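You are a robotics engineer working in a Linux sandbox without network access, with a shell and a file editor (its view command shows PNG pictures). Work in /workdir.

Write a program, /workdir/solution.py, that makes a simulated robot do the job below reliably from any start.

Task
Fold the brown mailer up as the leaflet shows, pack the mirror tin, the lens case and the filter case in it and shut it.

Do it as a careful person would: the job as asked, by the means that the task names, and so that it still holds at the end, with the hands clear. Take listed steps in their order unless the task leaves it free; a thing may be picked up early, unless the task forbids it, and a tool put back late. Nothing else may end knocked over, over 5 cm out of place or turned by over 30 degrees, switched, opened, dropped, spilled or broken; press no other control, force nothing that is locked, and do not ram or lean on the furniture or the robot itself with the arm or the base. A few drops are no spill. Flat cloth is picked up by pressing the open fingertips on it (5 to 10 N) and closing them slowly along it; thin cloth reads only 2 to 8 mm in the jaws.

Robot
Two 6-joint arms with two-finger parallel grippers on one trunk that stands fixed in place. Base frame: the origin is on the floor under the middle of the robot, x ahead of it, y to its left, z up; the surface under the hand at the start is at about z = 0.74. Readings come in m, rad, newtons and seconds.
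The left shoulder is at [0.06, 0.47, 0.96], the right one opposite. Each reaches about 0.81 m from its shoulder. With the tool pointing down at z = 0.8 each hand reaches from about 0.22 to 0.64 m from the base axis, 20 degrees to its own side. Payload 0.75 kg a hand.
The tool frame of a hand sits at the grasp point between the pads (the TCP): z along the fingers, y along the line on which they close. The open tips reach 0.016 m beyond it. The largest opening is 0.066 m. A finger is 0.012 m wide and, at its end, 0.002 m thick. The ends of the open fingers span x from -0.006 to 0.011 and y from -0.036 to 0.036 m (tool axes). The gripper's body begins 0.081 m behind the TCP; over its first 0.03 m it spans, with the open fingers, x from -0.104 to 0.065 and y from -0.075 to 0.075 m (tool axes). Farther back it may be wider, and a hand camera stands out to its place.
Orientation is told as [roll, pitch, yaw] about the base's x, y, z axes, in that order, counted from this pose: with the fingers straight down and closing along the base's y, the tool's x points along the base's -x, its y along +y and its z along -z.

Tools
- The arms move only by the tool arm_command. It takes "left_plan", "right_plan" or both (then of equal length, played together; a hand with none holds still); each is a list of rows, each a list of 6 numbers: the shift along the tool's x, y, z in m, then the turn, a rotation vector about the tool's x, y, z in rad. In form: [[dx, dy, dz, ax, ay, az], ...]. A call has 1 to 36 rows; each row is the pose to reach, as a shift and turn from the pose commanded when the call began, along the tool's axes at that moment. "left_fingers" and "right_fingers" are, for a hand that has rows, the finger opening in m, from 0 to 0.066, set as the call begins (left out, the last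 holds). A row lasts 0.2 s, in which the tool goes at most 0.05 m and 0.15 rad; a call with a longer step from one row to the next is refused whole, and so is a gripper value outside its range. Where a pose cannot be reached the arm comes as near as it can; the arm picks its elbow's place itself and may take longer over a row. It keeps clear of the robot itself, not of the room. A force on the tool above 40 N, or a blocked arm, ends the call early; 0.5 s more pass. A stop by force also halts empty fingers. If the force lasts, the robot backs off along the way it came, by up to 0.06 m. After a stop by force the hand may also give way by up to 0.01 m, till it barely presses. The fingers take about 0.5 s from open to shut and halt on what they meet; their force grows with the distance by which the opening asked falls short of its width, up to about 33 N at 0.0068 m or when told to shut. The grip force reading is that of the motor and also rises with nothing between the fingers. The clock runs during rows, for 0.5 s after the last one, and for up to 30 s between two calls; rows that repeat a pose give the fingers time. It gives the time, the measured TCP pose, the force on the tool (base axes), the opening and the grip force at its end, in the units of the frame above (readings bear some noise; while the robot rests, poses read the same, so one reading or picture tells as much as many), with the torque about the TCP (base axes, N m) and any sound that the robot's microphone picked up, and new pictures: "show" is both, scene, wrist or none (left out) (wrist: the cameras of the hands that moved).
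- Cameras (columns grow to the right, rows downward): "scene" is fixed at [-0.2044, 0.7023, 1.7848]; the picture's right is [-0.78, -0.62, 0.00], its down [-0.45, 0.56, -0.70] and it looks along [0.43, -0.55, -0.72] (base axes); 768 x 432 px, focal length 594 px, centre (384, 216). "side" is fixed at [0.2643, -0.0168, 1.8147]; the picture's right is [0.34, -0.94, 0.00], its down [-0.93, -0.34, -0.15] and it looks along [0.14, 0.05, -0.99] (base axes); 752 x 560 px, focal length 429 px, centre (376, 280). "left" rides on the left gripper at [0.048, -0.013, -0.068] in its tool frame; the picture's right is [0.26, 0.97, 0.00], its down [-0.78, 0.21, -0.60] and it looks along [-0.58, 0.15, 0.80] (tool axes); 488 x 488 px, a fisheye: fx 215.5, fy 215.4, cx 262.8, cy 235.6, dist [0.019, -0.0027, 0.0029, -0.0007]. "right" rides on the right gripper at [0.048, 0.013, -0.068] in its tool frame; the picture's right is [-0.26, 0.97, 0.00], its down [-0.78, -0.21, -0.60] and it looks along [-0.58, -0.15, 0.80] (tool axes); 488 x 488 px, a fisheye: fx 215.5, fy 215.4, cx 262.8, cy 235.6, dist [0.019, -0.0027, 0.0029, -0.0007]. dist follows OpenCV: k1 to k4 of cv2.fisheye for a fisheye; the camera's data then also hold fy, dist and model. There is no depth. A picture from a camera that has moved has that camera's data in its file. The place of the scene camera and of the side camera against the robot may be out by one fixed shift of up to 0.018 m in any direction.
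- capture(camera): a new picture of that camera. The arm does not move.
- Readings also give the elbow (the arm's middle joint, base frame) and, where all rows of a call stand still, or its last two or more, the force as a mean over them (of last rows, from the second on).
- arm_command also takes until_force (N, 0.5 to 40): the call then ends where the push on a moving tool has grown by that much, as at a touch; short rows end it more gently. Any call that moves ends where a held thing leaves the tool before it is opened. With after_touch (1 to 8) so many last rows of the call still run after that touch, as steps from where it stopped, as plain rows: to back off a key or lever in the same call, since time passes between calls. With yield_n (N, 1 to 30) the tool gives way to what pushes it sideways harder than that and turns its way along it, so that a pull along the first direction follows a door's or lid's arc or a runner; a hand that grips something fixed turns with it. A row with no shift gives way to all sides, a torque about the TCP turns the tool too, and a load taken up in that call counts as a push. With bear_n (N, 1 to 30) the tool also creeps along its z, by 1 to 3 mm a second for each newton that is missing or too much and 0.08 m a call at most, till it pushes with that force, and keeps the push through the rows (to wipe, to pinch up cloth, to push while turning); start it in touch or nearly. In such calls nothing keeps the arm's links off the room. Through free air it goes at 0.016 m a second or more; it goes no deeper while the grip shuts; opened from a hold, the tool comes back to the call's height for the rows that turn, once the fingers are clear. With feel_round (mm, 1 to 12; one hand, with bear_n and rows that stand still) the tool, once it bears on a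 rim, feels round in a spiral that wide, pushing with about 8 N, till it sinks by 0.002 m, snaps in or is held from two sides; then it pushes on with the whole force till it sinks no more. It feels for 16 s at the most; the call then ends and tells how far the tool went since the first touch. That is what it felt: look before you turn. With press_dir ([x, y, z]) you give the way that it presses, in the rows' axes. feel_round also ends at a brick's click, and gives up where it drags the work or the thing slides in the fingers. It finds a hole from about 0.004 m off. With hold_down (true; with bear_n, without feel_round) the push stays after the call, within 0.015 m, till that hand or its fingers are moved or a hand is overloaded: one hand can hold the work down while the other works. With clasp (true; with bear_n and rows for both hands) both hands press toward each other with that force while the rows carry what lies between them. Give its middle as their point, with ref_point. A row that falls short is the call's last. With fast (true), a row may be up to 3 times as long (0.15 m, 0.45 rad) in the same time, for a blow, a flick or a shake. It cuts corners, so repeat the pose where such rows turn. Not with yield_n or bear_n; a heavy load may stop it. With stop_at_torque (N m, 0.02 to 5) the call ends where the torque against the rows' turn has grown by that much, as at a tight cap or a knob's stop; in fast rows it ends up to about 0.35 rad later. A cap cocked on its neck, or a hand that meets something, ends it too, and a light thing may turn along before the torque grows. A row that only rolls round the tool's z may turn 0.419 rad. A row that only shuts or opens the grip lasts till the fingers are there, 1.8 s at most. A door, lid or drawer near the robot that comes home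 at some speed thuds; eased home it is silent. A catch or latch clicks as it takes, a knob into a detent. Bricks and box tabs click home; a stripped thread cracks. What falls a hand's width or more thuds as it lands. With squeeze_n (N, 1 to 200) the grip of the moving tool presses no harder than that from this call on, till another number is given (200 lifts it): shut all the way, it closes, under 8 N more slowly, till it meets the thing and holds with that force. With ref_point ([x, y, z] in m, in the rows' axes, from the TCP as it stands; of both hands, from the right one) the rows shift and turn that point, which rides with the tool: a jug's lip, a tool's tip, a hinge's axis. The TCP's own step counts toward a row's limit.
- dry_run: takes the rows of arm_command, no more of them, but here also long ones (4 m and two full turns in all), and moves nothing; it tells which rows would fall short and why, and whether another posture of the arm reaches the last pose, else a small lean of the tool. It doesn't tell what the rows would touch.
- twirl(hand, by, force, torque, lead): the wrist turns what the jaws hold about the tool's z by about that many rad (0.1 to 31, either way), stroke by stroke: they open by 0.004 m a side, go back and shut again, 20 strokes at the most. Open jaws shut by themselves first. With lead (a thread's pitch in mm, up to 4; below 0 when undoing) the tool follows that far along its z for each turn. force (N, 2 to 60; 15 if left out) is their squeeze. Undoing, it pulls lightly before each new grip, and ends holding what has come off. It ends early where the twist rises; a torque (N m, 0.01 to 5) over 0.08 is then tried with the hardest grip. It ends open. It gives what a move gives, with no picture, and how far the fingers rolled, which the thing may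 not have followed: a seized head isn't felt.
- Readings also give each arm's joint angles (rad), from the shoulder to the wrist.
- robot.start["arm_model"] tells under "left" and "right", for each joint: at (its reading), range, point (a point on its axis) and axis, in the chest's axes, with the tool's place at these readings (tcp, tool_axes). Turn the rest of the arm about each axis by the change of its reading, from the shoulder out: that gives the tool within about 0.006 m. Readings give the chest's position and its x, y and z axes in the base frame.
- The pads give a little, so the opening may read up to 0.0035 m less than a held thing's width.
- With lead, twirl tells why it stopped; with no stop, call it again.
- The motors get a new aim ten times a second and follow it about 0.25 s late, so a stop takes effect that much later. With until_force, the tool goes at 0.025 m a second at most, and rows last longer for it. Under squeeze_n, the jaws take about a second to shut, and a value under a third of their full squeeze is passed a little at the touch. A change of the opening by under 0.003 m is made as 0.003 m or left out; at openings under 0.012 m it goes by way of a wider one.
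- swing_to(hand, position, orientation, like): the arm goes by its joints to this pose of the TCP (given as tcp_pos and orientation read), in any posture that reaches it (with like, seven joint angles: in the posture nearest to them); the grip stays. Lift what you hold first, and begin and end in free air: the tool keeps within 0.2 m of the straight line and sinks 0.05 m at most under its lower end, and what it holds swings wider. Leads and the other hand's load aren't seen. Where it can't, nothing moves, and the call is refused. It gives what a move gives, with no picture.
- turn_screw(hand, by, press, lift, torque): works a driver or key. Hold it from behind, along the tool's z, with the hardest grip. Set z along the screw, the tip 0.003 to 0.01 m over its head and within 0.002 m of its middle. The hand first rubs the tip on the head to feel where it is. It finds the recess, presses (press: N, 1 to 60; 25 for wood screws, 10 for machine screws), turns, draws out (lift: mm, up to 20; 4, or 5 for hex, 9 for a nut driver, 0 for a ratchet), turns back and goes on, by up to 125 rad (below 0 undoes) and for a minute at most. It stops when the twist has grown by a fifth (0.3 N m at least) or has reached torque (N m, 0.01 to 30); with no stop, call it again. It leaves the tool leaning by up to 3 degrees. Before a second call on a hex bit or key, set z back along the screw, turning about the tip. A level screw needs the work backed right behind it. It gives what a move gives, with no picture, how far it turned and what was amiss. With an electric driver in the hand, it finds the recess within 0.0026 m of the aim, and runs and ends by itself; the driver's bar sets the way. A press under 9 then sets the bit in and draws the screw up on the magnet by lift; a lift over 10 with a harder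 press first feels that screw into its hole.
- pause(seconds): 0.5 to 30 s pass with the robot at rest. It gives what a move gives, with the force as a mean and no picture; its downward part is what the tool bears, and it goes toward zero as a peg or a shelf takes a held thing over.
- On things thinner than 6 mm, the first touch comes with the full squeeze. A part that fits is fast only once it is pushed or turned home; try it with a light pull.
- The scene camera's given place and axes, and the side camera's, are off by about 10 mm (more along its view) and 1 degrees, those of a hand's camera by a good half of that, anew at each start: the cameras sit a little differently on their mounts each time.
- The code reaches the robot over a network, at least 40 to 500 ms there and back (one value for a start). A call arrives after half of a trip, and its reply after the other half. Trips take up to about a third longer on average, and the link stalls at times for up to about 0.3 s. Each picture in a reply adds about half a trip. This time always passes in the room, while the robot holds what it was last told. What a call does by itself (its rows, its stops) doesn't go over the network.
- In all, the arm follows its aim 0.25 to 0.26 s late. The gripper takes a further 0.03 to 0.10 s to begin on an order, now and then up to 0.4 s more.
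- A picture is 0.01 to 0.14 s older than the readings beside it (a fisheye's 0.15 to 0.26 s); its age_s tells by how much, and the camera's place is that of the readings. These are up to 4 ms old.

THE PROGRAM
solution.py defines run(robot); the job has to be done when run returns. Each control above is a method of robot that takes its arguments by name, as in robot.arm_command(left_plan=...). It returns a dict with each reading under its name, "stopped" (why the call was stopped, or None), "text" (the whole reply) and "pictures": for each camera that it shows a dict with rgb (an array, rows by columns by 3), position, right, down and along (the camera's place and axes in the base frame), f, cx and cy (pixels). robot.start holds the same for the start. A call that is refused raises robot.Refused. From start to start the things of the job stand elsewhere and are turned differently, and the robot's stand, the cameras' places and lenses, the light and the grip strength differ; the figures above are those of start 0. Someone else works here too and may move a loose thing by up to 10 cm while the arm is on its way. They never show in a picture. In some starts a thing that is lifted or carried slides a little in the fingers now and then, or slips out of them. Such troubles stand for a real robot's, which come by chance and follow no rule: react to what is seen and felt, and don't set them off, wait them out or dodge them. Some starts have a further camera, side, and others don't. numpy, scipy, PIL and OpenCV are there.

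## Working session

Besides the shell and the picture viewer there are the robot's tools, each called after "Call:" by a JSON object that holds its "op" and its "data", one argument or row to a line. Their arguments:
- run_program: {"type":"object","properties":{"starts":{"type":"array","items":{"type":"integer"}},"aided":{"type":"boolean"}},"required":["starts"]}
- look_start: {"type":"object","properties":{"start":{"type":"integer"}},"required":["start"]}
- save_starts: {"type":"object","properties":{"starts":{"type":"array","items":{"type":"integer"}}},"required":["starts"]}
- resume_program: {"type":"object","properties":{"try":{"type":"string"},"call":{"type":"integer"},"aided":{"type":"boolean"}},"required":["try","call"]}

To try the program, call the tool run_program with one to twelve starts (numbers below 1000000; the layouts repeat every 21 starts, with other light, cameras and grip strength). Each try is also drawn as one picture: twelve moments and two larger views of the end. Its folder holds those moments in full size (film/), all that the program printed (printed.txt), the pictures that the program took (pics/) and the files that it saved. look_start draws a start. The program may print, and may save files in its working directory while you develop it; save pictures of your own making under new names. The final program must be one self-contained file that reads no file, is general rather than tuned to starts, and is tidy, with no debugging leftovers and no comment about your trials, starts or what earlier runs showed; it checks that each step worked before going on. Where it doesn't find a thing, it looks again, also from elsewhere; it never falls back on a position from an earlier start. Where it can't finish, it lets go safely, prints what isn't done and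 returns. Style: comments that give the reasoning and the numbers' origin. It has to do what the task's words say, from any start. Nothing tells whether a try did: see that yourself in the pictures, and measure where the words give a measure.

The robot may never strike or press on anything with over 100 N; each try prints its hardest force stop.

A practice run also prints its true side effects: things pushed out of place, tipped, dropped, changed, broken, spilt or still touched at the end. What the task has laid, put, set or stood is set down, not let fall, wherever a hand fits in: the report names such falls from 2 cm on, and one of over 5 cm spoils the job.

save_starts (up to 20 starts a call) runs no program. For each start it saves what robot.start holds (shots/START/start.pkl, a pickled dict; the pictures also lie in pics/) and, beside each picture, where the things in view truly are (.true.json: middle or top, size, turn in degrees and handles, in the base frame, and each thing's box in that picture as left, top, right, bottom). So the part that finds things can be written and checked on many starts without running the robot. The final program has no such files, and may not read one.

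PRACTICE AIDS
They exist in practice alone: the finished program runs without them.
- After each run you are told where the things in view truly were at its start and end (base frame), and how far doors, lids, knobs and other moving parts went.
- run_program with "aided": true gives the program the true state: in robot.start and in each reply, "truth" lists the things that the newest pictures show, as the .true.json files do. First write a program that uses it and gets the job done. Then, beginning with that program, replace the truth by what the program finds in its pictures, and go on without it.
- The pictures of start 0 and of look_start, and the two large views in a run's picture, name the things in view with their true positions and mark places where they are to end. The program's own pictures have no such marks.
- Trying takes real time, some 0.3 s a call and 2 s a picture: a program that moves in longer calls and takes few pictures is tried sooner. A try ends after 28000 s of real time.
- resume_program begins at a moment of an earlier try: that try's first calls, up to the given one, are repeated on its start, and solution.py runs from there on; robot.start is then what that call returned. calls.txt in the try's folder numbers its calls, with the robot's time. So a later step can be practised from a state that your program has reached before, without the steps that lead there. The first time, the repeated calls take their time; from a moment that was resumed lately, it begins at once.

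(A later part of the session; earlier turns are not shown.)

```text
truly, parts that move: brown mailer right outer wall turns from 90 (shut) to 0 (open) degrees: -0 at the start, -0 to 90.5 on the way, 89.5 at the end; brown mailer right back ear turns from 90 (shut) to 0 (open) degrees: 0 at the start, -13.8 to 172 on the way, 89.5 at the end; brown mailer right wall top turns from 90 (shut) to 0 (open) degrees: -0 at the start, -0.1 to 99.2 on the way, 94.8 at the end; brown mailer right inner wall turns from 90 (shut) to 0 (open) degrees: -0 at the start, -0.8 to 108.8 on the way, 84.4 at the end; brown mailer back wall turns from 90 (shut) to 0 (open) degrees: -0 at the start, -0 to 91.3 on the way, 91.2 at the end; brown mailer right front ear turns from 90 (shut) to 0 (open) degrees: -0 at the start, -34.7 to 172 on the way, 89.4 at the end; brown mailer right lid wing turns from 90 (shut) to 0 (open) degrees: 0 at the start, -19.6 to 172 on the way, 93.4 at the end; brown mailer front wall turns from 90 (shut) to 0 (open) degrees: 0 at the start, 0 to 150.1 on the way, 89.2 at the end
The mailer is folded, packed and shut.

start 44: the program ran to its end; ended at 1246 s after 430 calls; force stops 0; side effects: none; picture: runs/070_start44/film.png
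truly, at the start (base frame, m): brown mailer middle [0.407, 0.029, 0.741], turned -135.0 degrees; mirror tin middle [0.465, 0.251, 0.748], turned -93.0 degrees; brown mailer inside top [0.409, 0.026, 0.743], turned -135.0 degrees; lens case middle [0.392, 0.385, 0.748], turned -44.0 degrees; filter case middle [0.41, -0.237, 0.748], turned 112.0 degrees; brown mailer right outer wall middle [0.32, -0.058, 0.741], turned to -0.0 degrees (shut 90.0, open 0.0); brown mailer right back ear middle [0.383, -0.106, 0.741], turned to 0.0 degrees (shut 90.0, open 0.0); brown mailer right wall top middle [0.297, -0.081, 0.741], turned to -0.0 degrees (shut 90.0, open 0.0); brown mailer right inner wall middle [0.275, -0.103, 0.741], turned to 0.0 degrees (shut 90.0, open 0.0); brown mailer right front ear middle [0.271, 0.005, 0.741], turned to -0.0 degrees (shut 90.0, open 0.0); brown mailer right lid wing middle [0.447, -0.157, 0.741], turned to 0.0 degrees (shut 90.0, open 0.0); brown mailer back wall middle [0.464, -0.028, 0.741], turned to -0.0 degrees (shut 90.0, open 0.0); brown mailer left front ear middle [0.43, 0.165, 0.741], turned to -0.0 degrees (shut 90.0, open 0.0); brown mailer lid middle [0.52, -0.083, 0.741], turned to -0.0 degrees (shut 90.0, open 0.0); brown mailer front wall middle [0.35, 0.086, 0.741], turned to 0.0 degrees (shut 90.0, open 0.0); brown mailer left inner wall middle [0.538, 0.161, 0.741], turned to -0.0 degrees (shut 90.0, open 0.0)
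truly, at the end (base frame, m): brown mailer middle [0.406, -0.01, 0.741], turned -89.0 degrees; mirror tin middle [0.423, 0.039, 0.751], turned 117.0 degrees; lens case middle [0.423, -0.056, 0.751], turned -180.0 degrees; filter case middle [0.405, -0.01, 0.751], turned -179.0 degrees; brown mailer right wall top middle [0.407, -0.1, 0.799], turned to 94.8 degrees (shut 90.0, open 0.0); brown mailer left wall top middle [0.406, 0.081, 0.799], turned to 92.3 degrees (shut 90.0, open 0.0); brown mailer right outer wall middle [0.407, -0.103, 0.771], turned to 89.5 degrees (shut 90.0, open 0.0); brown mailer right lid wing middle [0.408, -0.09, 0.776], turned to 94.4 degrees (shut 90.0, open 0.0); brown mailer right inner wall middle [0.407, -0.096, 0.771], turned to 84.4 degrees (shut 90.0, open 0.0); brown mailer left outer wall middle [0.405, 0.084, 0.771], turned to 89.5 degrees (shut 90.0, open 0.0); brown mailer right front ear middle [0.378, -0.1, 0.769], turned to 89.4 degrees (shut 90.0, open 0.0); brown mailer left lid wing middle [0.407, 0.071, 0.776], turned to 93.8 degrees (shut 90.0, open 0.0); brown mailer left inner wall middle [0.406, 0.077, 0.771], turned to 86.9 degrees (shut 90.0, open 0.0); brown mailer left front ear middle [0.376, 0.08, 0.769], turned to 89.4 degrees (shut 90.0, open 0.0); brown mailer left back ear middle [0.434, 0.081, 0.769], turned to 89.5 degrees (shut 90.0, open 0.0); brown mailer lid middle [0.407, -0.01, 0.797], turned to 91.5 degrees (shut 90.0, open 0.0)
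truly, parts that move: brown mailer right outer wall turns from 90 (shut) to 0 (open) degrees: -0 at the start, -0.1 to 90.6 on the way, 89.5 at the end; brown mailer right back ear turns from 90 (shut) to 0 (open) degrees: 0 at the start, -10.7 to 172 on the way, 89.5 at the end; brown mailer right wall top turns from 90 (shut) to 0 (open) degrees: -0 at the start, -0.1 to 98.9 on the way, 94.8 at the end; brown mailer right inner wall turns from 90 (shut) to 0 (open) degrees: 0 at the start, 0 to 108.7 on the way, 84.4 at the end; brown mailer right front ear turns from 90 (shut) to 0 (open) degrees: -0 at the start, -45.2 to 172 on the way, 89.4 at the end; brown mailer right lid wing turns from 90 (shut) to 0 (open) degrees: 0 at the start, -19.8 to 172 on the way, 94.4 at the end; brown mailer back wall turns from 90 (shut) to 0 (open) degrees: -0 at the start, -0 to 91.3 on the way, 91.2 at the end; brown mailer left front ear turns from 90 (shut) to 0 (open) degrees: -0 at the start, -45.2 to 172 on the way, 89.4 at the end
The mailer is folded, packed and shut.

start 45: the program ran to its end; ended at 1174 s after 431 calls; force stops 0; side effects: none; picture: runs/070_start45/film.png
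truly, at the start (base frame, m): brown mailer middle [0.482, 0.209, 0.741], turned 110.0 degrees; mirror tin middle [0.28, 0.343, 0.748], turned -66.0 degrees; brown mailer inside top [0.478, 0.208, 0.743], turned 110.0 degrees; lens case middle [0.316, 0.469, 0.748], turned -122.0 degrees; filter case middle [0.332, -0.181, 0.748], turned 97.0 degrees; brown mailer tuck flap middle [0.261, 0.13, 0.741], turned to -0.0 degrees (shut 90.0, open 0.0); brown mailer left lid wing middle [0.366, 0.058, 0.741], turned to 0.0 degrees (shut 90.0, open 0.0); brown mailer lid middle [0.332, 0.155, 0.741], turned to -0.0 degrees (shut 90.0, open 0.0); brown mailer right inner wall middle [0.419, 0.384, 0.741], turned to -0.0 degrees (shut 90.0, open 0.0); brown mailer left back ear middle [0.446, 0.076, 0.741], turned to 0.0 degrees (shut 90.0, open 0.0); brown mailer right wall top middle [0.429, 0.355, 0.741], turned to -0.0 degrees (shut 90.0, open 0.0); brown mailer back wall middle [0.406, 0.182, 0.741], turned to -0.0 degrees (shut 90.0, open 0.0); brown mailer right outer wall middle [0.44, 0.324, 0.741], turned to -0.0 degrees (shut 90.0, open 0.0); brown mailer right lid wing middle [0.297, 0.252, 0.741], turned to 0.0 degrees (shut 90.0, open 0.0); brown mailer right front ear middle [0.518, 0.342, 0.741], turned to -0.0 degrees (shut 90.0, open 0.0); brown mailer right back ear middle [0.369, 0.288, 0.741], turned to 0.0 degrees (shut 90.0, open 0.0)
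truly, at the end (base frame, m): brown mailer middle [0.392, -0.016, 0.741], turned -91.0 degrees; mirror tin middle [0.407, 0.032, 0.751], turned 143.0 degrees; lens case middle [0.407, -0.061, 0.751], turned 89.0 degrees; filter case middle [0.394, -0.016, 0.751], turned 178.0 degrees; brown mailer right wall top middle [0.39, -0.106, 0.799], turned to 94.8 degrees (shut 90.0, open 0.0); brown mailer left wall top middle [0.394, 0.075, 0.799], turned to 92.1 degrees (shut 90.0, open 0.0); brown mailer right outer wall middle [0.39, -0.109, 0.771], turned to 89.5 degrees (shut 90.0, open 0.0); brown mailer right lid wing middle [0.391, -0.096, 0.776], turned to 94.0 degrees (shut 90.0, open 0.0); brown mailer right inner wall middle [0.39, -0.102, 0.771], turned to 84.5 degrees (shut 90.0, open 0.0); brown mailer right back ear middle [0.419, -0.106, 0.769], turned to 89.5 degrees (shut 90.0, open 0.0); brown mailer left outer wall middle [0.394, 0.078, 0.771], turned to 89.5 degrees (shut 90.0, open 0.0); brown mailer right front ear middle [0.361, -0.105, 0.769], turned to 89.5 degrees (shut 90.0, open 0.0); brown mailer left lid wing middle [0.395, 0.065, 0.776], turned to 93.9 degrees (shut 90.0, open 0.0); brown mailer left inner wall middle [0.394, 0.071, 0.771], turned to 87.2 degrees (shut 90.0, open 0.0); brown mailer left back ear middle [0.423, 0.074, 0.769], turned to 89.5 degrees (shut 90.0, open 0.0); brown mailer left front ear middle [0.365, 0.075, 0.769], turned to 89.4 degrees (shut 90.0, open 0.0)
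truly, parts that move: brown mailer tuck flap turns from 90 (shut) to 0 (open) degrees: -0 at the start, -0 to 119.9 on the way, 88 at the end; brown mailer left lid wing turns from 90 (shut) to 0 (open) degrees: 0 at the start, -1.5 to 172 on the way, 93.9 at the end; brown mailer lid turns from 90 (shut) to 0 (open) degrees: -0 at the start, -25.4 to 91.5 on the way, 91.5 at the end; brown mailer right inner wall turns from 90 (shut) to 0 (open) degrees: -0 at the start, -0 to 110.8 on the way, 84.5 at the end; brown mailer left back ear turns from 90 (shut) to 0 (open) degrees: 0 at the start, -11.4 to 172 on the way, 89.5 at the end; brown mailer right wall top turns from 90 (shut) to 0 (open) degrees: -0 at the start, -0.1 to 99.4 on the way, 94.8 at the end; brown mailer back wall turns from 90 (shut) to 0 (open) degrees: -0 at the start, -0 to 91.3 on the way, 91.2 at the end; brown mailer right outer wall turns from 90 (shut) to 0 (open) degrees: -0 at the start, -0 to 90.5 on the way, 89.5 at the end
The mailer is folded, packed and shut.

start 46: the program ran to its end; ended at 1140 s after 435 calls; force stops 0; side effects: none; picture: runs/070_start46/film.png
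truly, at the start (base frame, m): brown mailer middle [0.391, -0.054, 0.741], turned -32.0 degrees; mirror tin middle [0.255, 0.248, 0.748], turned -85.0 degrees; brown mailer inside top [0.393, -0.051, 0.743], turned -32.0 degrees; lens case middle [0.355, 0.378, 0.748], turned 31.0 degrees; filter case middle [0.333, -0.304, 0.748], turned -173.0 degrees; brown mailer front wall middle [0.348, -0.122, 0.741], turned to 0.0 degrees (shut 90.0, open 0.0); brown mailer left lid wing middle [0.39, 0.136, 0.741], turned to 0.0 degrees (shut 90.0, open 0.0); brown mailer left front ear middle [0.254, -0.061, 0.741], turned to -0.0 degrees (shut 90.0, open 0.0); brown mailer tuck flap middle [0.517, 0.144, 0.741], turned to -0.0 degrees (shut 90.0, open 0.0); brown mailer right front ear middle [0.444, -0.181, 0.741], turned to -0.0 degrees (shut 90.0, open 0.0); brown mailer left outer wall middle [0.288, 0.011, 0.741], turned to -0.0 degrees (shut 90.0, open 0.0); brown mailer right outer wall middle [0.495, -0.12, 0.741], turned to -0.0 degrees (shut 90.0, open 0.0); brown mailer back wall middle [0.434, 0.014, 0.741], turned to -0.0 degrees (shut 90.0, open 0.0); brown mailer left wall top middle [0.26, 0.028, 0.741], turned to -0.0 degrees (shut 90.0, open 0.0); brown mailer lid middle [0.477, 0.08, 0.741], turned to -0.0 degrees (shut 90.0, open 0.0); brown mailer left back ear middle [0.339, 0.073, 0.741], turned to 0.0 degrees (shut 90.0, open 0.0)
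truly, at the end (base frame, m): brown mailer middle [0.399, -0.002, 0.741], turned -93.0 degrees; mirror tin middle [0.419, 0.047, 0.751], turned 107.0 degrees; brown mailer inside top [0.403, -0.002, 0.743], turned -93.0 degrees; lens case middle [0.415, -0.046, 0.751], turned -93.0 degrees; filter case middle [0.4, -0.002, 0.751], turned -3.0 degrees; brown mailer left wall top middle [0.404, 0.088, 0.799], turned to 92.4 degrees (shut 90.0, open 0.0); brown mailer right wall top middle [0.395, -0.092, 0.799], turned to 93.8 degrees (shut 90.0, open 0.0); brown mailer left outer wall middle [0.404, 0.092, 0.771], turned to 89.5 degrees (shut 90.0, open 0.0); brown mailer right outer wall middle [0.394, -0.095, 0.771], turned to 89.5 degrees (shut 90.0, open 0.0); brown mailer left lid wing middle [0.405, 0.079, 0.776], turned to 94.1 degrees (shut 90.0, open 0.0); brown mailer left inner wall middle [0.404, 0.085, 0.771], turned to 86.9 degrees (shut 90.0, open 0.0); brown mailer left front ear middle [0.375, 0.09, 0.769], turned to 89.4 degrees (shut 90.0, open 0.0); brown mailer right back ear middle [0.423, -0.093, 0.769], turned to 89.5 degrees (shut 90.0, open 0.0); brown mailer right lid wing middle [0.396, -0.082, 0.776], turned to 94.4 degrees (shut 90.0, open 0.0); brown mailer right inner wall middle [0.395, -0.088, 0.771], turned to 85.5 degrees (shut 90.0, open 0.0); brown mailer left back ear middle [0.433, 0.087, 0.769], turned to 89.5 degrees (shut 90.0, open 0.0)
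truly, parts that move: brown mailer front wall turns from 90 (shut) to 0 (open) degrees: 0 at the start, 0 to 153.8 on the way, 89.2 at the end; brown mailer left lid wing turns from 90 (shut) to 0 (open) degrees: 0 at the start, -0.5 to 172 on the way, 94.1 at the end; brown mailer left front ear turns from 90 (shut) to 0 (open) degrees: -0 at the start, -49 to 172 on the way, 89.4 at the end; brown mailer tuck flap turns from 90 (shut) to 0 (open) degrees: -0 at the start, -0 to 119.1 on the way, 88 at the end; brown mailer right front ear turns from 90 (shut) to 0 (open) degrees: -0 at the start, -49 to 172 on the way, 89.4 at the end; brown mailer left outer wall turns from 90 (shut) to 0 (open) degrees: -0 at the start, -0.2 to 90.5 on the way, 89.5 at the end; brown mailer right outer wall turns from 90 (shut) to 0 (open) degrees: -0 at the start, -0 to 90.6 on the way, 89.5 at the end; brown mailer back wall turns from 90 (shut) to 0 (open) degrees: -0 at the start, -0 to 91.7 on the way, 91.2 at the end
The mailer is folded, packed and shut.

start 47: the program ran to its end; ended at 1268 s after 465 calls; force stops 0; side effects: none; picture: runs/070_start47/film.png
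truly, at the start (base frame, m): brown mailer middle [0.396, 0.126, 0.741], turned -126.0 degrees; mirror tin middle [0.315, 0.36, 0.748], turned -167.0 degrees; brown mailer inside top [0.399, 0.124, 0.743], turned -126.0 degrees; lens case middle [0.395, 0.385, 0.748], turned 46.0 degrees; filter case middle [0.401, -0.162, 0.748], turned 40.0 degrees; brown mailer right outer wall middle [0.324, 0.027, 0.741], turned to -0.0 degrees (shut 90.0, open 0.0); brown mailer right back ear middle [0.394, -0.011, 0.741], turned to 0.0 degrees (shut 90.0, open 0.0); brown mailer right wall top middle [0.305, 0.001, 0.741], turned to -0.0 degrees (shut 90.0, open 0.0); brown mailer right inner wall middle [0.286, -0.024, 0.741], turned to 0.0 degrees (shut 90.0, open 0.0); brown mailer right front ear middle [0.266, 0.082, 0.741], turned to -0.0 degrees (shut 90.0, open 0.0); brown mailer right lid wing middle [0.464, -0.051, 0.741], turned to 0.0 degrees (shut 90.0, open 0.0); brown mailer back wall middle [0.461, 0.079, 0.741], turned to -0.0 degrees (shut 90.0, open 0.0); brown mailer lid middle [0.525, 0.033, 0.741], turned to -0.0 degrees (shut 90.0, open 0.0); brown mailer front wall middle [0.331, 0.173, 0.741], turned to 0.0 degrees (shut 90.0, open 0.0); brown mailer tuck flap middle [0.586, -0.012, 0.741], turned to -0.0 degrees (shut 90.0, open 0.0); brown mailer left front ear middle [0.398, 0.264, 0.741], turned to -0.0 degrees (shut 90.0, open 0.0)
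truly, at the end (base frame, m): brown mailer middle [0.394, 0.005, 0.741], turned -93.0 degrees; mirror tin middle [0.421, 0.062, 0.751], turned 43.0 degrees; brown mailer inside top [0.398, 0.005, 0.743], turned -93.0 degrees; lens case middle [0.417, -0.026, 0.751], turned -95.0 degrees; filter case middle [0.401, 0.019, 0.751], turned 175.0 degrees; brown mailer right wall top middle [0.389, -0.085, 0.8], turned to 86.6 degrees (shut 90.0, open 0.0); brown mailer left wall top middle [0.4, 0.095, 0.799], turned to 91.0 degrees (shut 90.0, open 0.0); brown mailer right outer wall middle [0.389, -0.088, 0.771], turned to 89.5 degrees (shut 90.0, open 0.0); brown mailer left outer wall middle [0.4, 0.098, 0.771], turned to 89.6 degrees (shut 90.0, open 0.0); brown mailer right inner wall middle [0.389, -0.081, 0.772], turned to 92.7 degrees (shut 90.0, open 0.0); brown mailer right back ear middle [0.417, -0.087, 0.769], turned to 89.5 degrees (shut 90.0, open 0.0); brown mailer left lid wing middle [0.4, 0.088, 0.776], turned to 87.7 degrees (shut 90.0, open 0.0); brown mailer left inner wall middle [0.399, 0.092, 0.771], turned to 89.4 degrees (shut 90.0, open 0.0); brown mailer left front ear middle [0.37, 0.097, 0.769], turned to 89.4 degrees (shut 90.0, open 0.0); brown mailer right lid wing middle [0.391, -0.064, 0.78], turned to 126.5 degrees (shut 90.0, open 0.0); brown mailer right front ear middle [0.36, -0.083, 0.769], turned to 89.4 degrees (shut 90.0, open 0.0)
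truly, parts that move: brown mailer right outer wall turns from 90 (shut) to 0 (open) degrees: -0 at the start, -0 to 90.5 on the way, 89.5 at the end; brown mailer right back ear turns from 90 (shut) to 0 (open) degrees: 0 at the start, -14.6 to 172 on the way, 89.5 at the end; brown mailer right wall top turns from 90 (shut) to 0 (open) degrees: -0 at the start, -0.1 to 98.2 on the way, 86.6 at the end; brown mailer right inner wall turns from 90 (shut) to 0 (open) degrees: 0 at the start, 0 to 108.4 on the way, 92.7 at the end; brown mailer right front ear turns from 90 (shut) to 0 (open) degrees: -0 at the start, -44.6 to 172 on the way, 89.4 at the end; brown mailer right lid wing turns from 90 (shut) to 0 (open) degrees: 0 at the start, -19.6 to 172 on the way, 126.5 at the end; brown mailer back wall turns from 90 (shut) to 0 (open) degrees: -0 at the start, -0 to 91.3 on the way, 91.2 at the end; brown mailer lid turns from 90 (shut) to 0 (open) degrees: -0 at the start, -22.5 to 91.5 on the way, 91.5 at the end
Held up at shutting the lid: the lid does not stay shut.
Held up at shutting the lid: the lid does not stay shut.
The mailer is folded, packed and shut.

start 48: the program ran to its end; ended at 1209 s after 447 calls; force stops 0; side effects: none; picture: runs/070_start48/film.png
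truly, at the start (base frame, m): brown mailer middle [0.312, 0.051, 0.741], turned -112.0 degrees; mirror tin middle [0.268, 0.269, 0.748], turned -87.0 degrees; brown mailer inside top [0.316, 0.049, 0.743], turned -112.0 degrees; lens case middle [0.328, 0.388, 0.748], turned 98.0 degrees; filter case middle [0.384, -0.217, 0.748], turned 38.0 degrees; brown mailer right outer wall middle [0.266, -0.063, 0.741], turned to -0.0 degrees (shut 90.0, open 0.0); brown mailer right wall top middle [0.254, -0.093, 0.741], turned to -0.0 degrees (shut 90.0, open 0.0); brown mailer right back ear middle [0.343, -0.083, 0.741], turned to 0.0 degrees (shut 90.0, open 0.0); brown mailer left inner wall middle [0.383, 0.223, 0.741], turned to -0.0 degrees (shut 90.0, open 0.0); brown mailer right inner wall middle [0.242, -0.122, 0.741], turned to -0.0 degrees (shut 90.0, open 0.0); brown mailer right front ear middle [0.196, -0.024, 0.741], turned to -0.0 degrees (shut 90.0, open 0.0); brown mailer left wall top middle [0.371, 0.194, 0.741], turned to -0.0 degrees (shut 90.0, open 0.0); brown mailer back wall middle [0.387, 0.02, 0.741], turned to -0.0 degrees (shut 90.0, open 0.0); brown mailer right lid wing middle [0.421, -0.105, 0.741], turned to 0.0 degrees (shut 90.0, open 0.0); brown mailer front wall middle [0.238, 0.081, 0.741], turned to 0.0 degrees (shut 90.0, open 0.0); brown mailer left outer wall middle [0.359, 0.164, 0.741], turned to -0.0 degrees (shut 90.0, open 0.0)
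truly, at the end (base frame, m): brown mailer middle [0.41, 0.003, 0.741], turned -87.0 degrees; mirror tin middle [0.426, 0.052, 0.751], turned 122.0 degrees; lens case middle [0.43, -0.041, 0.751], turned -88.0 degrees; filter case middle [0.409, 0.002, 0.751], turned -178.0 degrees; brown mailer right wall top middle [0.415, -0.087, 0.799], turned to 94.5 degrees (shut 90.0, open 0.0); brown mailer left wall top middle [0.405, 0.093, 0.799], turned to 91.9 degrees (shut 90.0, open 0.0); brown mailer right outer wall middle [0.415, -0.09, 0.771], turned to 89.5 degrees (shut 90.0, open 0.0); brown mailer right lid wing middle [0.415, -0.077, 0.776], turned to 93.7 degrees (shut 90.0, open 0.0); brown mailer right inner wall middle [0.415, -0.083, 0.771], turned to 84.8 degrees (shut 90.0, open 0.0); brown mailer right front ear middle [0.385, -0.089, 0.769], turned to 89.5 degrees (shut 90.0, open 0.0); brown mailer left outer wall middle [0.404, 0.096, 0.771], turned to 89.5 degrees (shut 90.0, open 0.0); brown mailer right back ear middle [0.443, -0.085, 0.769], turned to 89.5 degrees (shut 90.0, open 0.0); brown mailer left lid wing middle [0.406, 0.084, 0.776], turned to 93.9 degrees (shut 90.0, open 0.0); brown mailer left back ear middle [0.433, 0.095, 0.769], turned to 89.5 degrees (shut 90.0, open 0.0); brown mailer left inner wall middle [0.405, 0.089, 0.771], turned to 87.4 degrees (shut 90.0, open 0.0); brown mailer left front ear middle [0.375, 0.091, 0.769], turned to 89.4 degrees (shut 90.0, open 0.0)
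truly, parts that move: brown mailer right outer wall turns from 90 (shut) to 0 (open) degrees: -0 at the start, -0 to 90.6 on the way, 89.5 at the end; brown mailer right wall top turns from 90 (shut) to 0 (open) degrees: -0 at the start, -0.1 to 99.3 on the way, 94.5 at the end; brown mailer right back ear turns from 90 (shut) to 0 (open) degrees: 0 at the start, -10.3 to 172 on the way, 89.5 at the end; brown mailer left inner wall turns from 90 (shut) to 0 (open) degrees: -0 at the start, -0 to 108.8 on the way, 87.4 at the end; brown mailer right inner wall turns from 90 (shut) to 0 (open) degrees: -0 at the start, -0 to 107.8 on the way, 84.8 at the end; brown mailer right front ear turns from 90 (shut) to 0 (open) degrees: -0 at the start, -51.4 to 172 on the way, 89.5 at the end; brown mailer left wall top turns from 90 (shut) to 0 (open) degrees: -0 at the start, -0.5 to 99.2 on the way, 91.9 at the end; brown mailer back wall turns from 90 (shut) to 0 (open) degrees: -0 at the start, -0 to 91.8 on the way, 91.2 at the end
The mailer is folded, packed and shut.

start 49: the program ran to its end; ended at 1197 s after 458 calls; force stops 0; side effects: none; picture: runs/070_start49/film.png
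truly, at the start (base frame, m): brown mailer middle [0.421, -0.027, 0.741], turned -141.0 degrees; mirror tin middle [0.344, 0.378, 0.748], turned -19.0 degrees; brown mailer inside top [0.423, -0.03, 0.743], turned -141.0 degrees; lens case middle [0.269, 0.122, 0.748], turned -24.0 degrees; filter case middle [0.405, -0.331, 0.748], turned -143.0 degrees; brown mailer left front ear middle [0.459, 0.105, 0.741], turned to -0.0 degrees (shut 90.0, open 0.0); brown mailer front wall middle [0.37, 0.035, 0.741], turned to 0.0 degrees (shut 90.0, open 0.0); brown mailer right outer wall middle [0.325, -0.104, 0.741], turned to -0.0 degrees (shut 90.0, open 0.0); brown mailer right wall top middle [0.3, -0.124, 0.741], turned to -0.0 degrees (shut 90.0, open 0.0); brown mailer right inner wall middle [0.276, -0.144, 0.741], turned to -0.0 degrees (shut 90.0, open 0.0); brown mailer right back ear middle [0.383, -0.159, 0.741], turned to 0.0 degrees (shut 90.0, open 0.0); brown mailer right front ear middle [0.284, -0.036, 0.741], turned to -0.0 degrees (shut 90.0, open 0.0); brown mailer left outer wall middle [0.516, 0.05, 0.741], turned to -0.0 degrees (shut 90.0, open 0.0); brown mailer left wall top middle [0.541, 0.07, 0.741], turned to -0.0 degrees (shut 90.0, open 0.0); brown mailer left inner wall middle [0.566, 0.09, 0.741], turned to -0.0 degrees (shut 90.0, open 0.0); brown mailer right lid wing middle [0.441, -0.216, 0.741], turned to 0.0 degrees (shut 90.0, open 0.0)
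truly, at the end (base frame, m): brown mailer middle [0.409, 0.001, 0.741], turned -89.0 degrees; mirror tin middle [0.424, 0.049, 0.751], turned 174.0 degrees; brown mailer inside top [0.413, 0.001, 0.743], turned -89.0 degrees; lens case middle [0.424, -0.042, 0.751], turned -178.0 degrees; filter case middle [0.406, 0.001, 0.751], turned 1.0 degrees; brown mailer right wall top middle [0.41, -0.09, 0.799], turned to 94.0 degrees (shut 90.0, open 0.0); brown mailer left wall top middle [0.409, 0.091, 0.799], turned to 92.3 degrees (shut 90.0, open 0.0); brown mailer right outer wall middle [0.41, -0.093, 0.771], turned to 89.6 degrees (shut 90.0, open 0.0); brown mailer left outer wall middle [0.409, 0.094, 0.771], turned to 89.5 degrees (shut 90.0, open 0.0); brown mailer right lid wing middle [0.411, -0.08, 0.776], turned to 94.4 degrees (shut 90.0, open 0.0); brown mailer right inner wall middle [0.41, -0.086, 0.771], turned to 85.3 degrees (shut 90.0, open 0.0); brown mailer right front ear middle [0.381, -0.09, 0.769], turned to 89.7 degrees (shut 90.0, open 0.0); brown mailer left lid wing middle [0.41, 0.081, 0.776], turned to 93.9 degrees (shut 90.0, open 0.0); brown mailer left inner wall middle [0.409, 0.087, 0.771], turned to 87.0 degrees (shut 90.0, open 0.0); brown mailer right back ear middle [0.439, -0.089, 0.769], turned to 89.5 degrees (shut 90.0, open 0.0); brown mailer left back ear middle [0.437, 0.091, 0.769], turned to 89.5 degrees (shut 90.0, open 0.0)
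truly, parts that move: brown mailer left front ear turns from 90 (shut) to 0 (open) degrees: -0 at the start, -40.7 to 172 on the way, 89.4 at the end; brown mailer front wall turns from 90 (shut) to 0 (open) degrees: 0 at the start, 0 to 151.6 on the way, 89.2 at the end; brown mailer right outer wall turns from 90 (shut) to 0 (open) degrees: -0 at the start, -0 to 90.5 on the way, 89.6 at the end; brown mailer right wall top turns from 90 (shut) to 0 (open) degrees: -0 at the start, -0.1 to 98.5 on the way, 94 at the end; brown mailer right inner wall turns from 90 (shut) to 0 (open) degrees: -0 at the start, -0 to 110.5 on the way, 85.3 at the end; brown mailer right back ear turns from 90 (shut) to 0 (open) degrees: 0 at the start, -10.7 to 172 on the way, 89.5 at the end; brown mailer right front ear turns from 90 (shut) to 0 (open) degrees: -0 at the start, -40.7 to 172 on the way, 89.7 at the end; brown mailer left outer wall turns from 90 (shut) to 0 (open) degrees: -0 at the start, -0.2 to 90.5 on the way, 89.5 at the end
The mailer is folded, packed and shut.

start 50: the program ran to its end; ended at 1238 s after 455 calls; force stops 0; side effects: none; picture: runs/070_start50/film.png
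truly, at the start (base frame, m): brown mailer middle [0.382, -0.003, 0.741], turned 72.0 degrees; mirror tin middle [0.336, 0.495, 0.748], turned 94.0 degrees; brown mailer inside top [0.378, -0.002, 0.743], turned 72.0 degrees; lens case middle [0.593, 0.3, 0.748], turned 130.0 degrees; filter case middle [0.523, -0.168, 0.748], turned 146.0 degrees; brown mailer left back ear middle [0.271, -0.085, 0.741], turned to 0.0 degrees (shut 90.0, open 0.0); brown mailer left outer wall middle [0.343, -0.119, 0.741], turned to -0.0 degrees (shut 90.0, open 0.0); brown mailer left lid wing middle [0.198, -0.05, 0.741], turned to 0.0 degrees (shut 90.0, open 0.0); brown mailer back wall middle [0.305, 0.023, 0.741], turned to -0.0 degrees (shut 90.0, open 0.0); brown mailer left wall top middle [0.333, -0.15, 0.741], turned to -0.0 degrees (shut 90.0, open 0.0); brown mailer left inner wall middle [0.323, -0.18, 0.741], turned to -0.0 degrees (shut 90.0, open 0.0); brown mailer lid middle [0.23, 0.047, 0.741], turned to -0.0 degrees (shut 90.0, open 0.0); brown mailer left front ear middle [0.421, -0.134, 0.741], turned to -0.0 degrees (shut 90.0, open 0.0); brown mailer front wall middle [0.458, -0.028, 0.741], turned to 0.0 degrees (shut 90.0, open 0.0); brown mailer tuck flap middle [0.159, 0.071, 0.741], turned to -0.0 degrees (shut 90.0, open 0.0); brown mailer right inner wall middle [0.44, 0.174, 0.741], turned to -0.0 degrees (shut 90.0, open 0.0)
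truly, at the end (base frame, m): brown mailer middle [0.395, -0.014, 0.741], turned -87.0 degrees; mirror tin middle [0.405, 0.036, 0.751], turned -83.0 degrees; brown mailer inside top [0.399, -0.013, 0.743], turned -87.0 degrees; filter case middle [0.394, -0.015, 0.751], turned 1.0 degrees; brown mailer right wall top middle [0.4, -0.104, 0.799], turned to 94.8 degrees (shut 90.0, open 0.0); brown mailer left wall top middle [0.391, 0.077, 0.799], turned to 92.7 degrees (shut 90.0, open 0.0); brown mailer right outer wall middle [0.4, -0.107, 0.771], turned to 89.5 degrees (shut 90.0, open 0.0); brown mailer right lid wing middle [0.401, -0.094, 0.776], turned to 93.7 degrees (shut 90.0, open 0.0); brown mailer right inner wall middle [0.4, -0.1, 0.771], turned to 84.4 degrees (shut 90.0, open 0.0); brown mailer right front ear middle [0.371, -0.105, 0.769], turned to 89.4 degrees (shut 90.0, open 0.0); brown mailer right back ear middle [0.428, -0.102, 0.769], turned to 89.5 degrees (shut 90.0, open 0.0); brown mailer left outer wall middle [0.391, 0.08, 0.771], turned to 89.5 degrees (shut 90.0, open 0.0); brown mailer left back ear middle [0.419, 0.078, 0.769], turned to 89.5 degrees (shut 90.0, open 0.0); brown mailer left lid wing middle [0.392, 0.067, 0.776], turned to 93.8 degrees (shut 90.0, open 0.0); brown mailer left inner wall middle [0.391, 0.073, 0.771], turned to 86.6 degrees (shut 90.0, open 0.0); brown mailer left front ear middle [0.362, 0.075, 0.769], turned to 89.5 degrees (shut 90.0, open 0.0)
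truly, parts that move: brown mailer left back ear turns from 90 (shut) to 0 (open) degrees: 0 at the start, -12.5 to 172 on the way, 89.5 at the end; brown mailer left outer wall turns from 90 (shut) to 0 (open) degrees: -0 at the start, -0.2 to 90.5 on the way, 89.5 at the end; brown mailer left lid wing turns from 90 (shut) to 0 (open) degrees: 0 at the start, -0.3 to 172 on the way, 93.8 at the end; brown mailer back wall turns from 90 (shut) to 0 (open) degrees: -0 at the start, -0 to 91.3 on the way, 91.2 at the end; brown mailer left wall top turns from 90 (shut) to 0 (open) degrees: -0 at the start, -0.1 to 99.8 on the way, 92.7 at the end; brown mailer left inner wall turns from 90 (shut) to 0 (open) degrees: -0 at the start, -0 to 108.6 on the way, 86.6 at the end; brown mailer lid turns from 90 (shut) to 0 (open) degrees: -0 at the start, -26.3 to 91.5 on the way, 91.5 at the end; brown mailer left front ear turns from 90 (shut) to 0 (open) degrees: -0 at the start, -53.2 to 172 on the way, 89.5 at the end
The mailer is folded, packed and shut.
```

View /workdir/runs/070_start47/film.png

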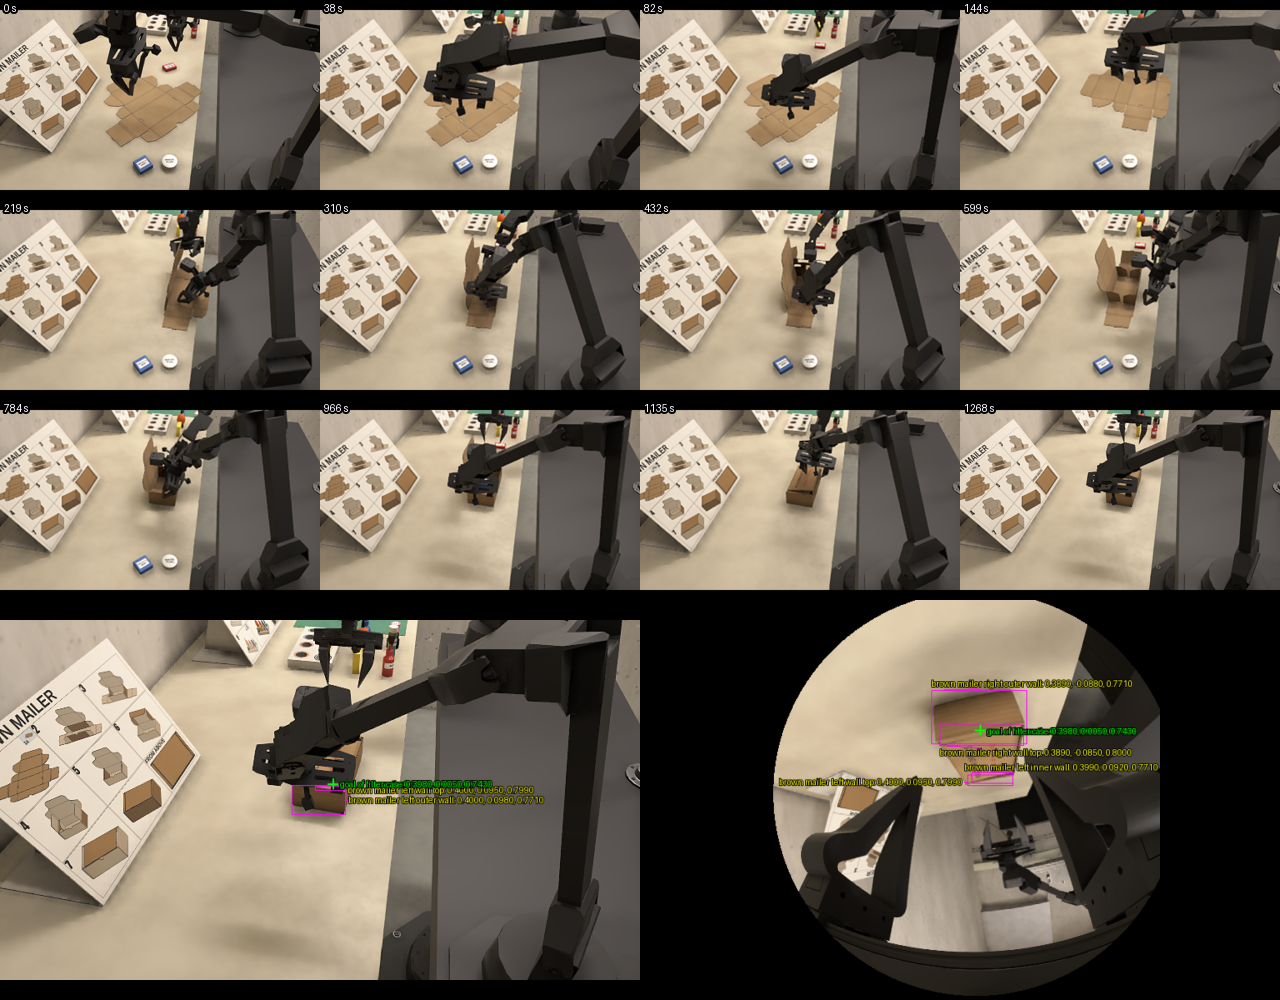

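```bash
cd /workdir; tail -75 runs/070_start47/calls.txt | cut -c1-200; ls runs/070_start47/pics | tail -60 | tr '\n' ' '
```

```text
391 1064.2 s arm_command
392 1065.5 s arm_command
393 1066.6 s arm_command
394 1069.3 s arm_command
395 1072.3 s arm_command
396 1073.4 s arm_command
397 1074.7 s arm_command
398 1077.5 s arm_command
399 1079.8 s arm_command
400 1082.2 s arm_command
401 1084.5 s arm_command
402 1090.3 s arm_command
403 1092.0 s arm_command
404 1093.7 s arm_command
405 1100.7 s arm_command
406 1103.4 s arm_command
407 1104.8 s arm_command
408 1106.5 s arm_command
409 1108.5 s arm_command
410 1113.6 s arm_command
411 1115.9 s arm_command
412 1118.2 s arm_command
413 1120.9 s arm_command
414 1126.1 s arm_command
415 1127.6 s arm_command
416 1129.2 s arm_command
417 1131.8 s arm_command
418 1133.3 s arm_command
419 1134.8 s arm_command
420 1136.7 s arm_command
421 1140.0 s arm_command
422 1143.6 s arm_command
423 1145.5 s arm_command
424 1149.0 s arm_command
425 1153.2 s arm_command
426 1156.8 s arm_command
427 1158.3 s arm_command
428 1161.7 s arm_command
429 1165.8 s arm_command
430 1169.2 s arm_command
431 1170.7 s arm_command
432 1174.2 s arm_command
433 1178.3 s arm_command
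434 1182.0 s arm_command
435 1183.6 s arm_command
436 1185.8 s arm_command
437 1188.7 s arm_command
438 1190.2 s arm_command
439 1193.2 s arm_command
440 1195.1 s arm_command
441 1198.5 s arm_command
442 1202.5 s arm_command
443 1205.8 s arm_command
444 1207.4 s arm_command
445 1210.6 s arm_command
446 1214.6 s arm_command
447 1217.9 s arm_command
448 1219.4 s arm_command
449 1222.9 s arm_command
450 1226.8 s arm_command
451 1230.1 s arm_command
452 1231.7 s arm_command
453 1235.2 s arm_command
454 1239.1 s arm_command
455 1242.4 s arm_command
456 1244.0 s arm_command
457 1246.1 s arm_command
458 1249.1 s arm_command
459 1250.6 s arm_command
460 1253.5 s arm_command
461 1255.5 s arm_command
462 1258.9 s arm_command
463 1262.8 s arm_command
464 1266.3 s arm_command
465 1267.8 s arm_command
418_right.json 418_right.png 419_left.json 419_left.png 437_left.json 437_left.png 437_right.json 437_right.png 454_left.json 454_left.png 454_right.json 454_right.png 465_left.json 465_left.png 465_right.json 465_right.png 479_left.json 479_left.png 479_right.json 479_right.png 483_left.json 483_left.png 483_right.json 483_right.png 487_left.json 487_left.png 487_right.json 487_right.png 491_left.json 491_left.png 491_right.json 491_right.png 496_left.json 496_left.png 496_right.json 496_right.png 501_left.json 501_left.png 501_right.json 501_right.png 505_left.json 505_left.png 505_right.json 505_right.png 509_left.json 509_left.png 509_right.json 509_right.png 513_left.json 513_left.png 513_right.json 513_right.png 518_left.json 518_left.png 518_right.json 518_right.png 523_left.json 523_left.png 523_right.json 523_right.png 
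```

```bash
cd /workdir; mkdir -p tmp; python3 - <<'E'
import cv2, numpy as np
rows=[]
for ns in ((419,437,454,465),(479,483,513,523)):
  for h in ('left','right'):
    r=[]
    for n in ns:
        im=cv2.imread(f'runs/070_start47/pics/{n}_{h}.png')
        if im is None: im=np.zeros((488,488,3),np.uint8)
        im=cv2.resize(im[30:330,110:410],(390,390),interpolation=cv2.INTER_CUBIC); cv2.putText(im,f'{n} {h}',(5,20),0,.6,(0,0,255),2); r.append(im)
    rows.append(np.hstack(r))
cv2.imwrite('tmp/a.png',np.vstack(rows))
E
```

```text
[ WARN:0@0.077] global loadsave.cpp:275 findDecoder imread_('runs/070_start47/pics/419_right.png'): can't open/read file: check file path/integrity
```

View /workdir/tmp/a.png

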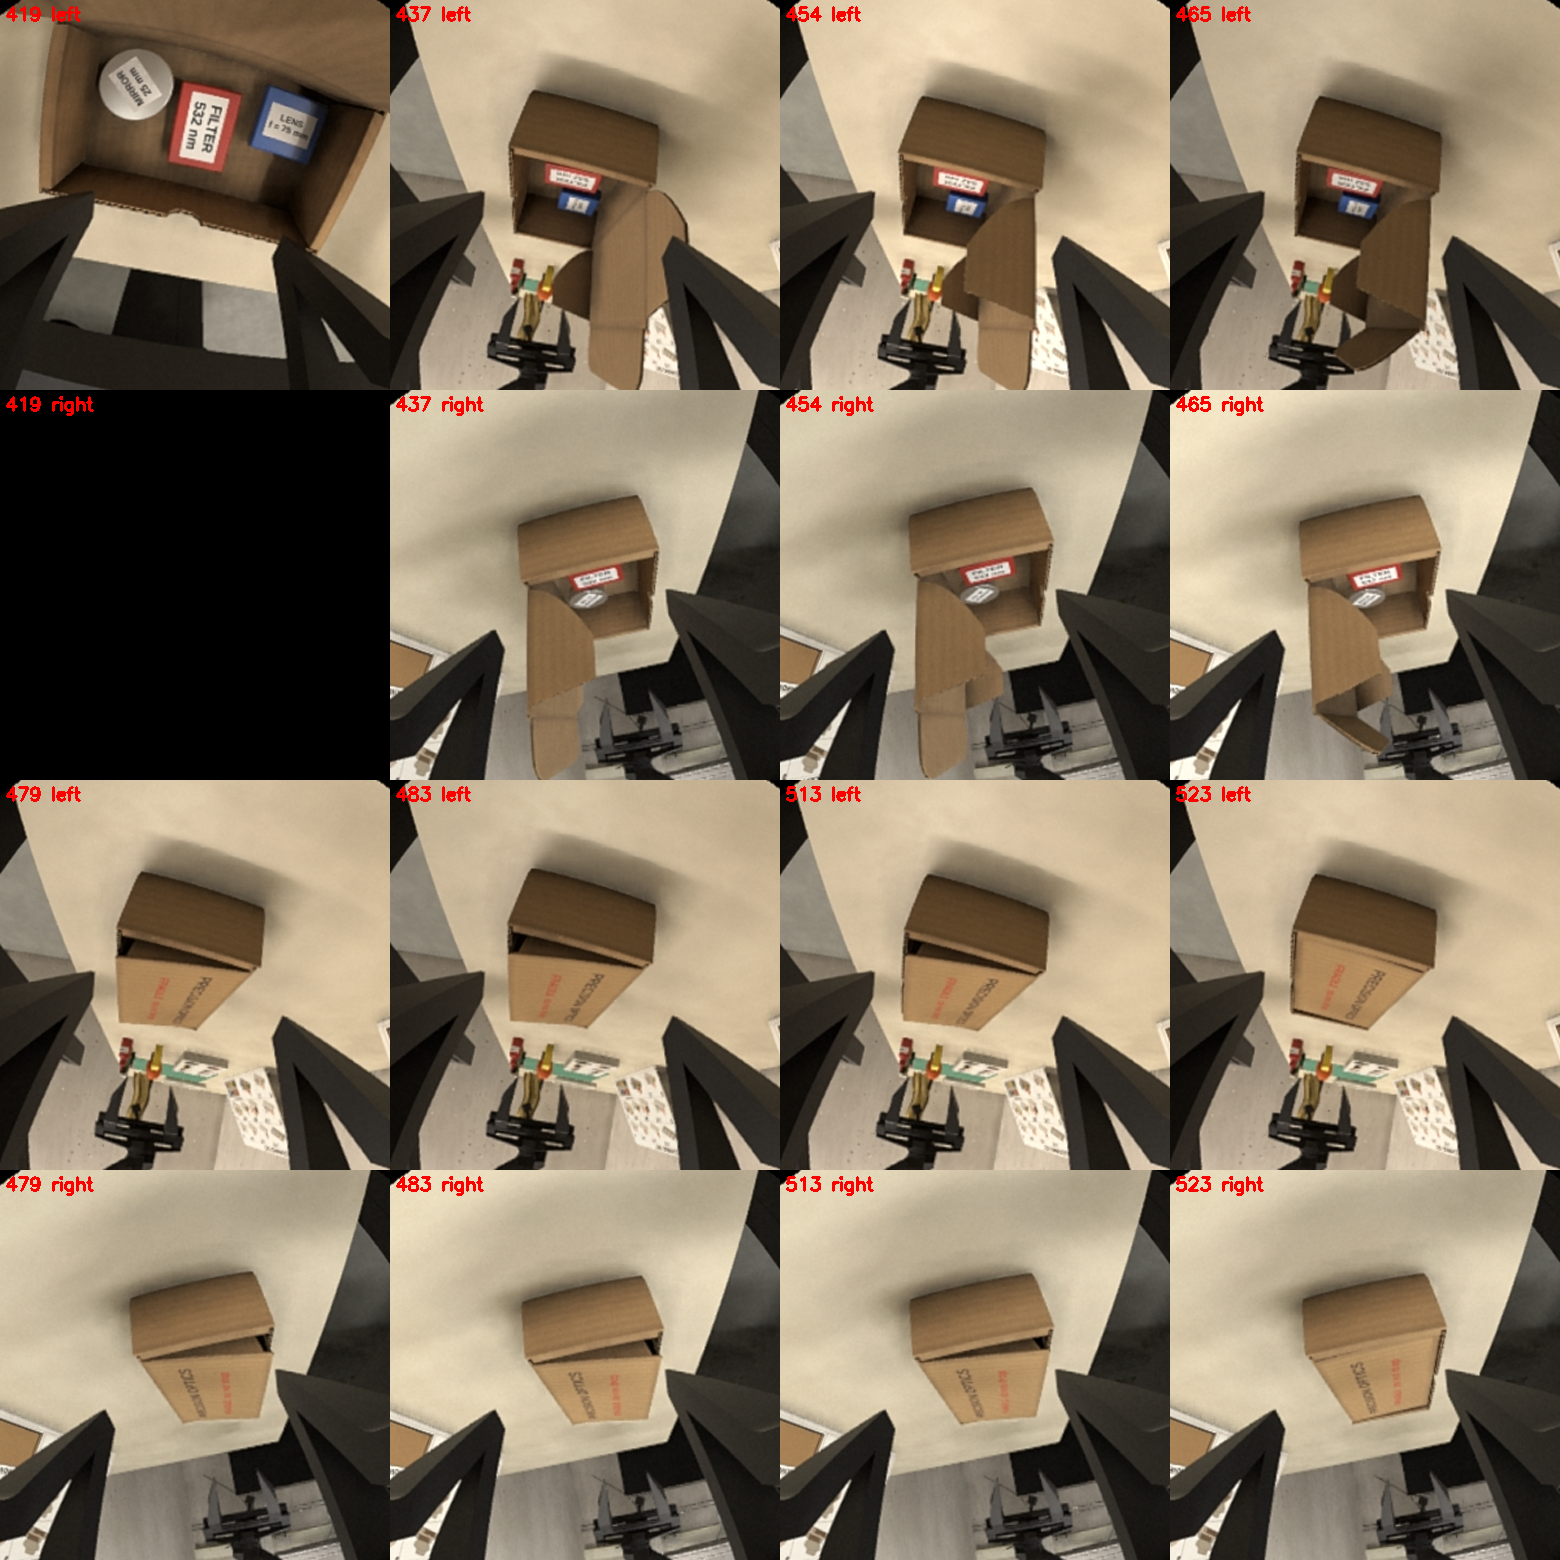

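```bash
cd /workdir; cat lib.py | head -60; cat runs/070_start47/pics/419_left.json; ls runs/070_start47/pics | grep json | tr '\n' ' ' | sed 's/.json//g' | tail -c 900
```

```text
import sys,os,pickle,json,glob,time
for _f in sorted(glob.glob('/workdir/src/[a-y]_*.py')): exec(open(_f).read())
from PIL import Image
np.set_printoptions(precision=2, suppress=True, linewidth=200)
def start_views(s):
    d=pickle.load(open(f'shots/{s}/start.pkl','rb')); return [View(Arm(h),d) for h in HANDS]
def start_truth(s):
    T={}
    for f in glob.glob(f'shots/{s}/pics/*.true.json'):
        for t in json.load(open(f))['things']: T[t['name']]=t
    return T
def tile(ims,cols,name,sc=1):
    ims=[np.dstack([i]*3) if i.ndim==2 else i for i in ims]; ims=[cv2.resize(np.clip(i,0,255).astype(np.uint8),None,fx=sc,fy=sc,interpolation=cv2.INTER_AREA if sc<1 else cv2.INTER_CUBIC) for i in ims]
    h=max(i.shape[0] for i in ims);w=max(i.shape[1] for i in ims); W=np.zeros((h*((len(ims)+cols-1)//cols),w*cols,3),np.uint8)
    for k,i in enumerate(ims): W[k//cols*h:k//cols*h+i.shape[0],k%cols*w:k%cols*w+i.shape[1]]=i
    Image.fromarray(W).save(f'v/{name}.png')
def fake_view(hand,pose):
    v=start_views(16)[HANDS.index(hand)]; v.q=inverse(hand,*pose[:2]); v.locate(); return v
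def finger_mask(hand):
    f=f'v/mask_{hand}.npy'
    if not os.path.exists(f): np.save(f,np.mean([start_views(s)[HANDS.index(hand)].maps[...,2]<DARK for s in range(20)],0))
    return np.load(f)
def draw(v,state,im,pose=None,col=(0,255,0),sc=1):
    pose=pose or v.pose; fr=placed(state); P=rim_points(fr,slice(None)); d=np.linalg.norm(P-pose[0],axis=1); vis=cast(fr,pose[0],unit(P-pose[0]))>d-2
    for u in v.project(P[vis],pose): cv2.circle(im,tuple(np.round((u+.5)*sc*16-8).astype(int)),6,col,-1,cv2.LINE_AA,4)
    return im
def folded(n,x=390,y=0):
    s=flat_mailer(x,y,-90)
    if n>=1: s['back']=85
    if n>=2: s['front']=85
    for h in HANDS:
        if n>=3: s[h+' front ear']=s[h+' back ear']=89
        if n>=4: s[h+' outer']=s[h+' top']=s[h+' inner']=s['back']=s['front']=90
        if n>=5: s[h+' wing']=93; s['tuck']=50
    if n>=6: s['lid']=s['tuck']=90
    return s
exec(open('/workdir/src/z_dev.py').read())
def load(path):
    d=pickle.load(open(path,'rb')); arms={}
    for x in d['views']:
        a=arms.setdefault(x['hand'],Arm(x['hand'])); a.offsets,a.mount=x['offsets'],x['mount']
    d['V']=[thaw(x,arms[x['hand']]) for x in d['views']]; return d
def plan_image(V,step=3,h=0):
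    p=Plan(V,step,h); L=A([sample(v.rgb,v.project(p.points)) for v in V]); return ((L*p.weights[...,None]).sum(0)/(p.weights.sum(0)[...,None]+1e-12))[::-1,::-1],p
{"position": [0.4208, 0.0221, 0.9528], "right": [0.2278, -0.9727, -0.045], "down": [-0.7842, -0.2107, 0.5836], "along": [-0.5772, -0.0976, -0.8108], "f": 215.5, "cx": 262.8, "cy": 235.6, "fy": 215.4, "dist": [0.019, -0.0027, 0.0029, -0.0007], "model": "fisheye", "age_s": 0.214}161_right 176_left 176_right 177_left 177_right 191_left 191_right 192_left 192_right 206_left 206_right 207_left 207_right 221_left 221_right 222_left 222_right 237_left 237_right 238_left 238_right 253_left 253_right 254_left 254_right 281_left 281_right 282_left 282_right 289_left 289_right 290_left 290_right 305_left 305_right 306_left 306_right 321_left 321_right 322_left 322_right 348_left 348_right 349_left 349_right 356_left 356_right 357_left 357_right 359_left 372_left 372_right 373_left 379_left 379_right 380_left 382_left 395_left 395_right 396_left 402_left 402_right 404_left 406_right 418_left 418_right 419_left 437_left 437_right 454_left 454_right 465_left 465_right 479_left 479_right 483_left 483_right 487_left 487_right 491_left 491_right 496_left 496_right 501_left 501_right 505_left 505_right 509_left 509_right 513_left 513_right 518_left 518_right 523_left 523_right 
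```

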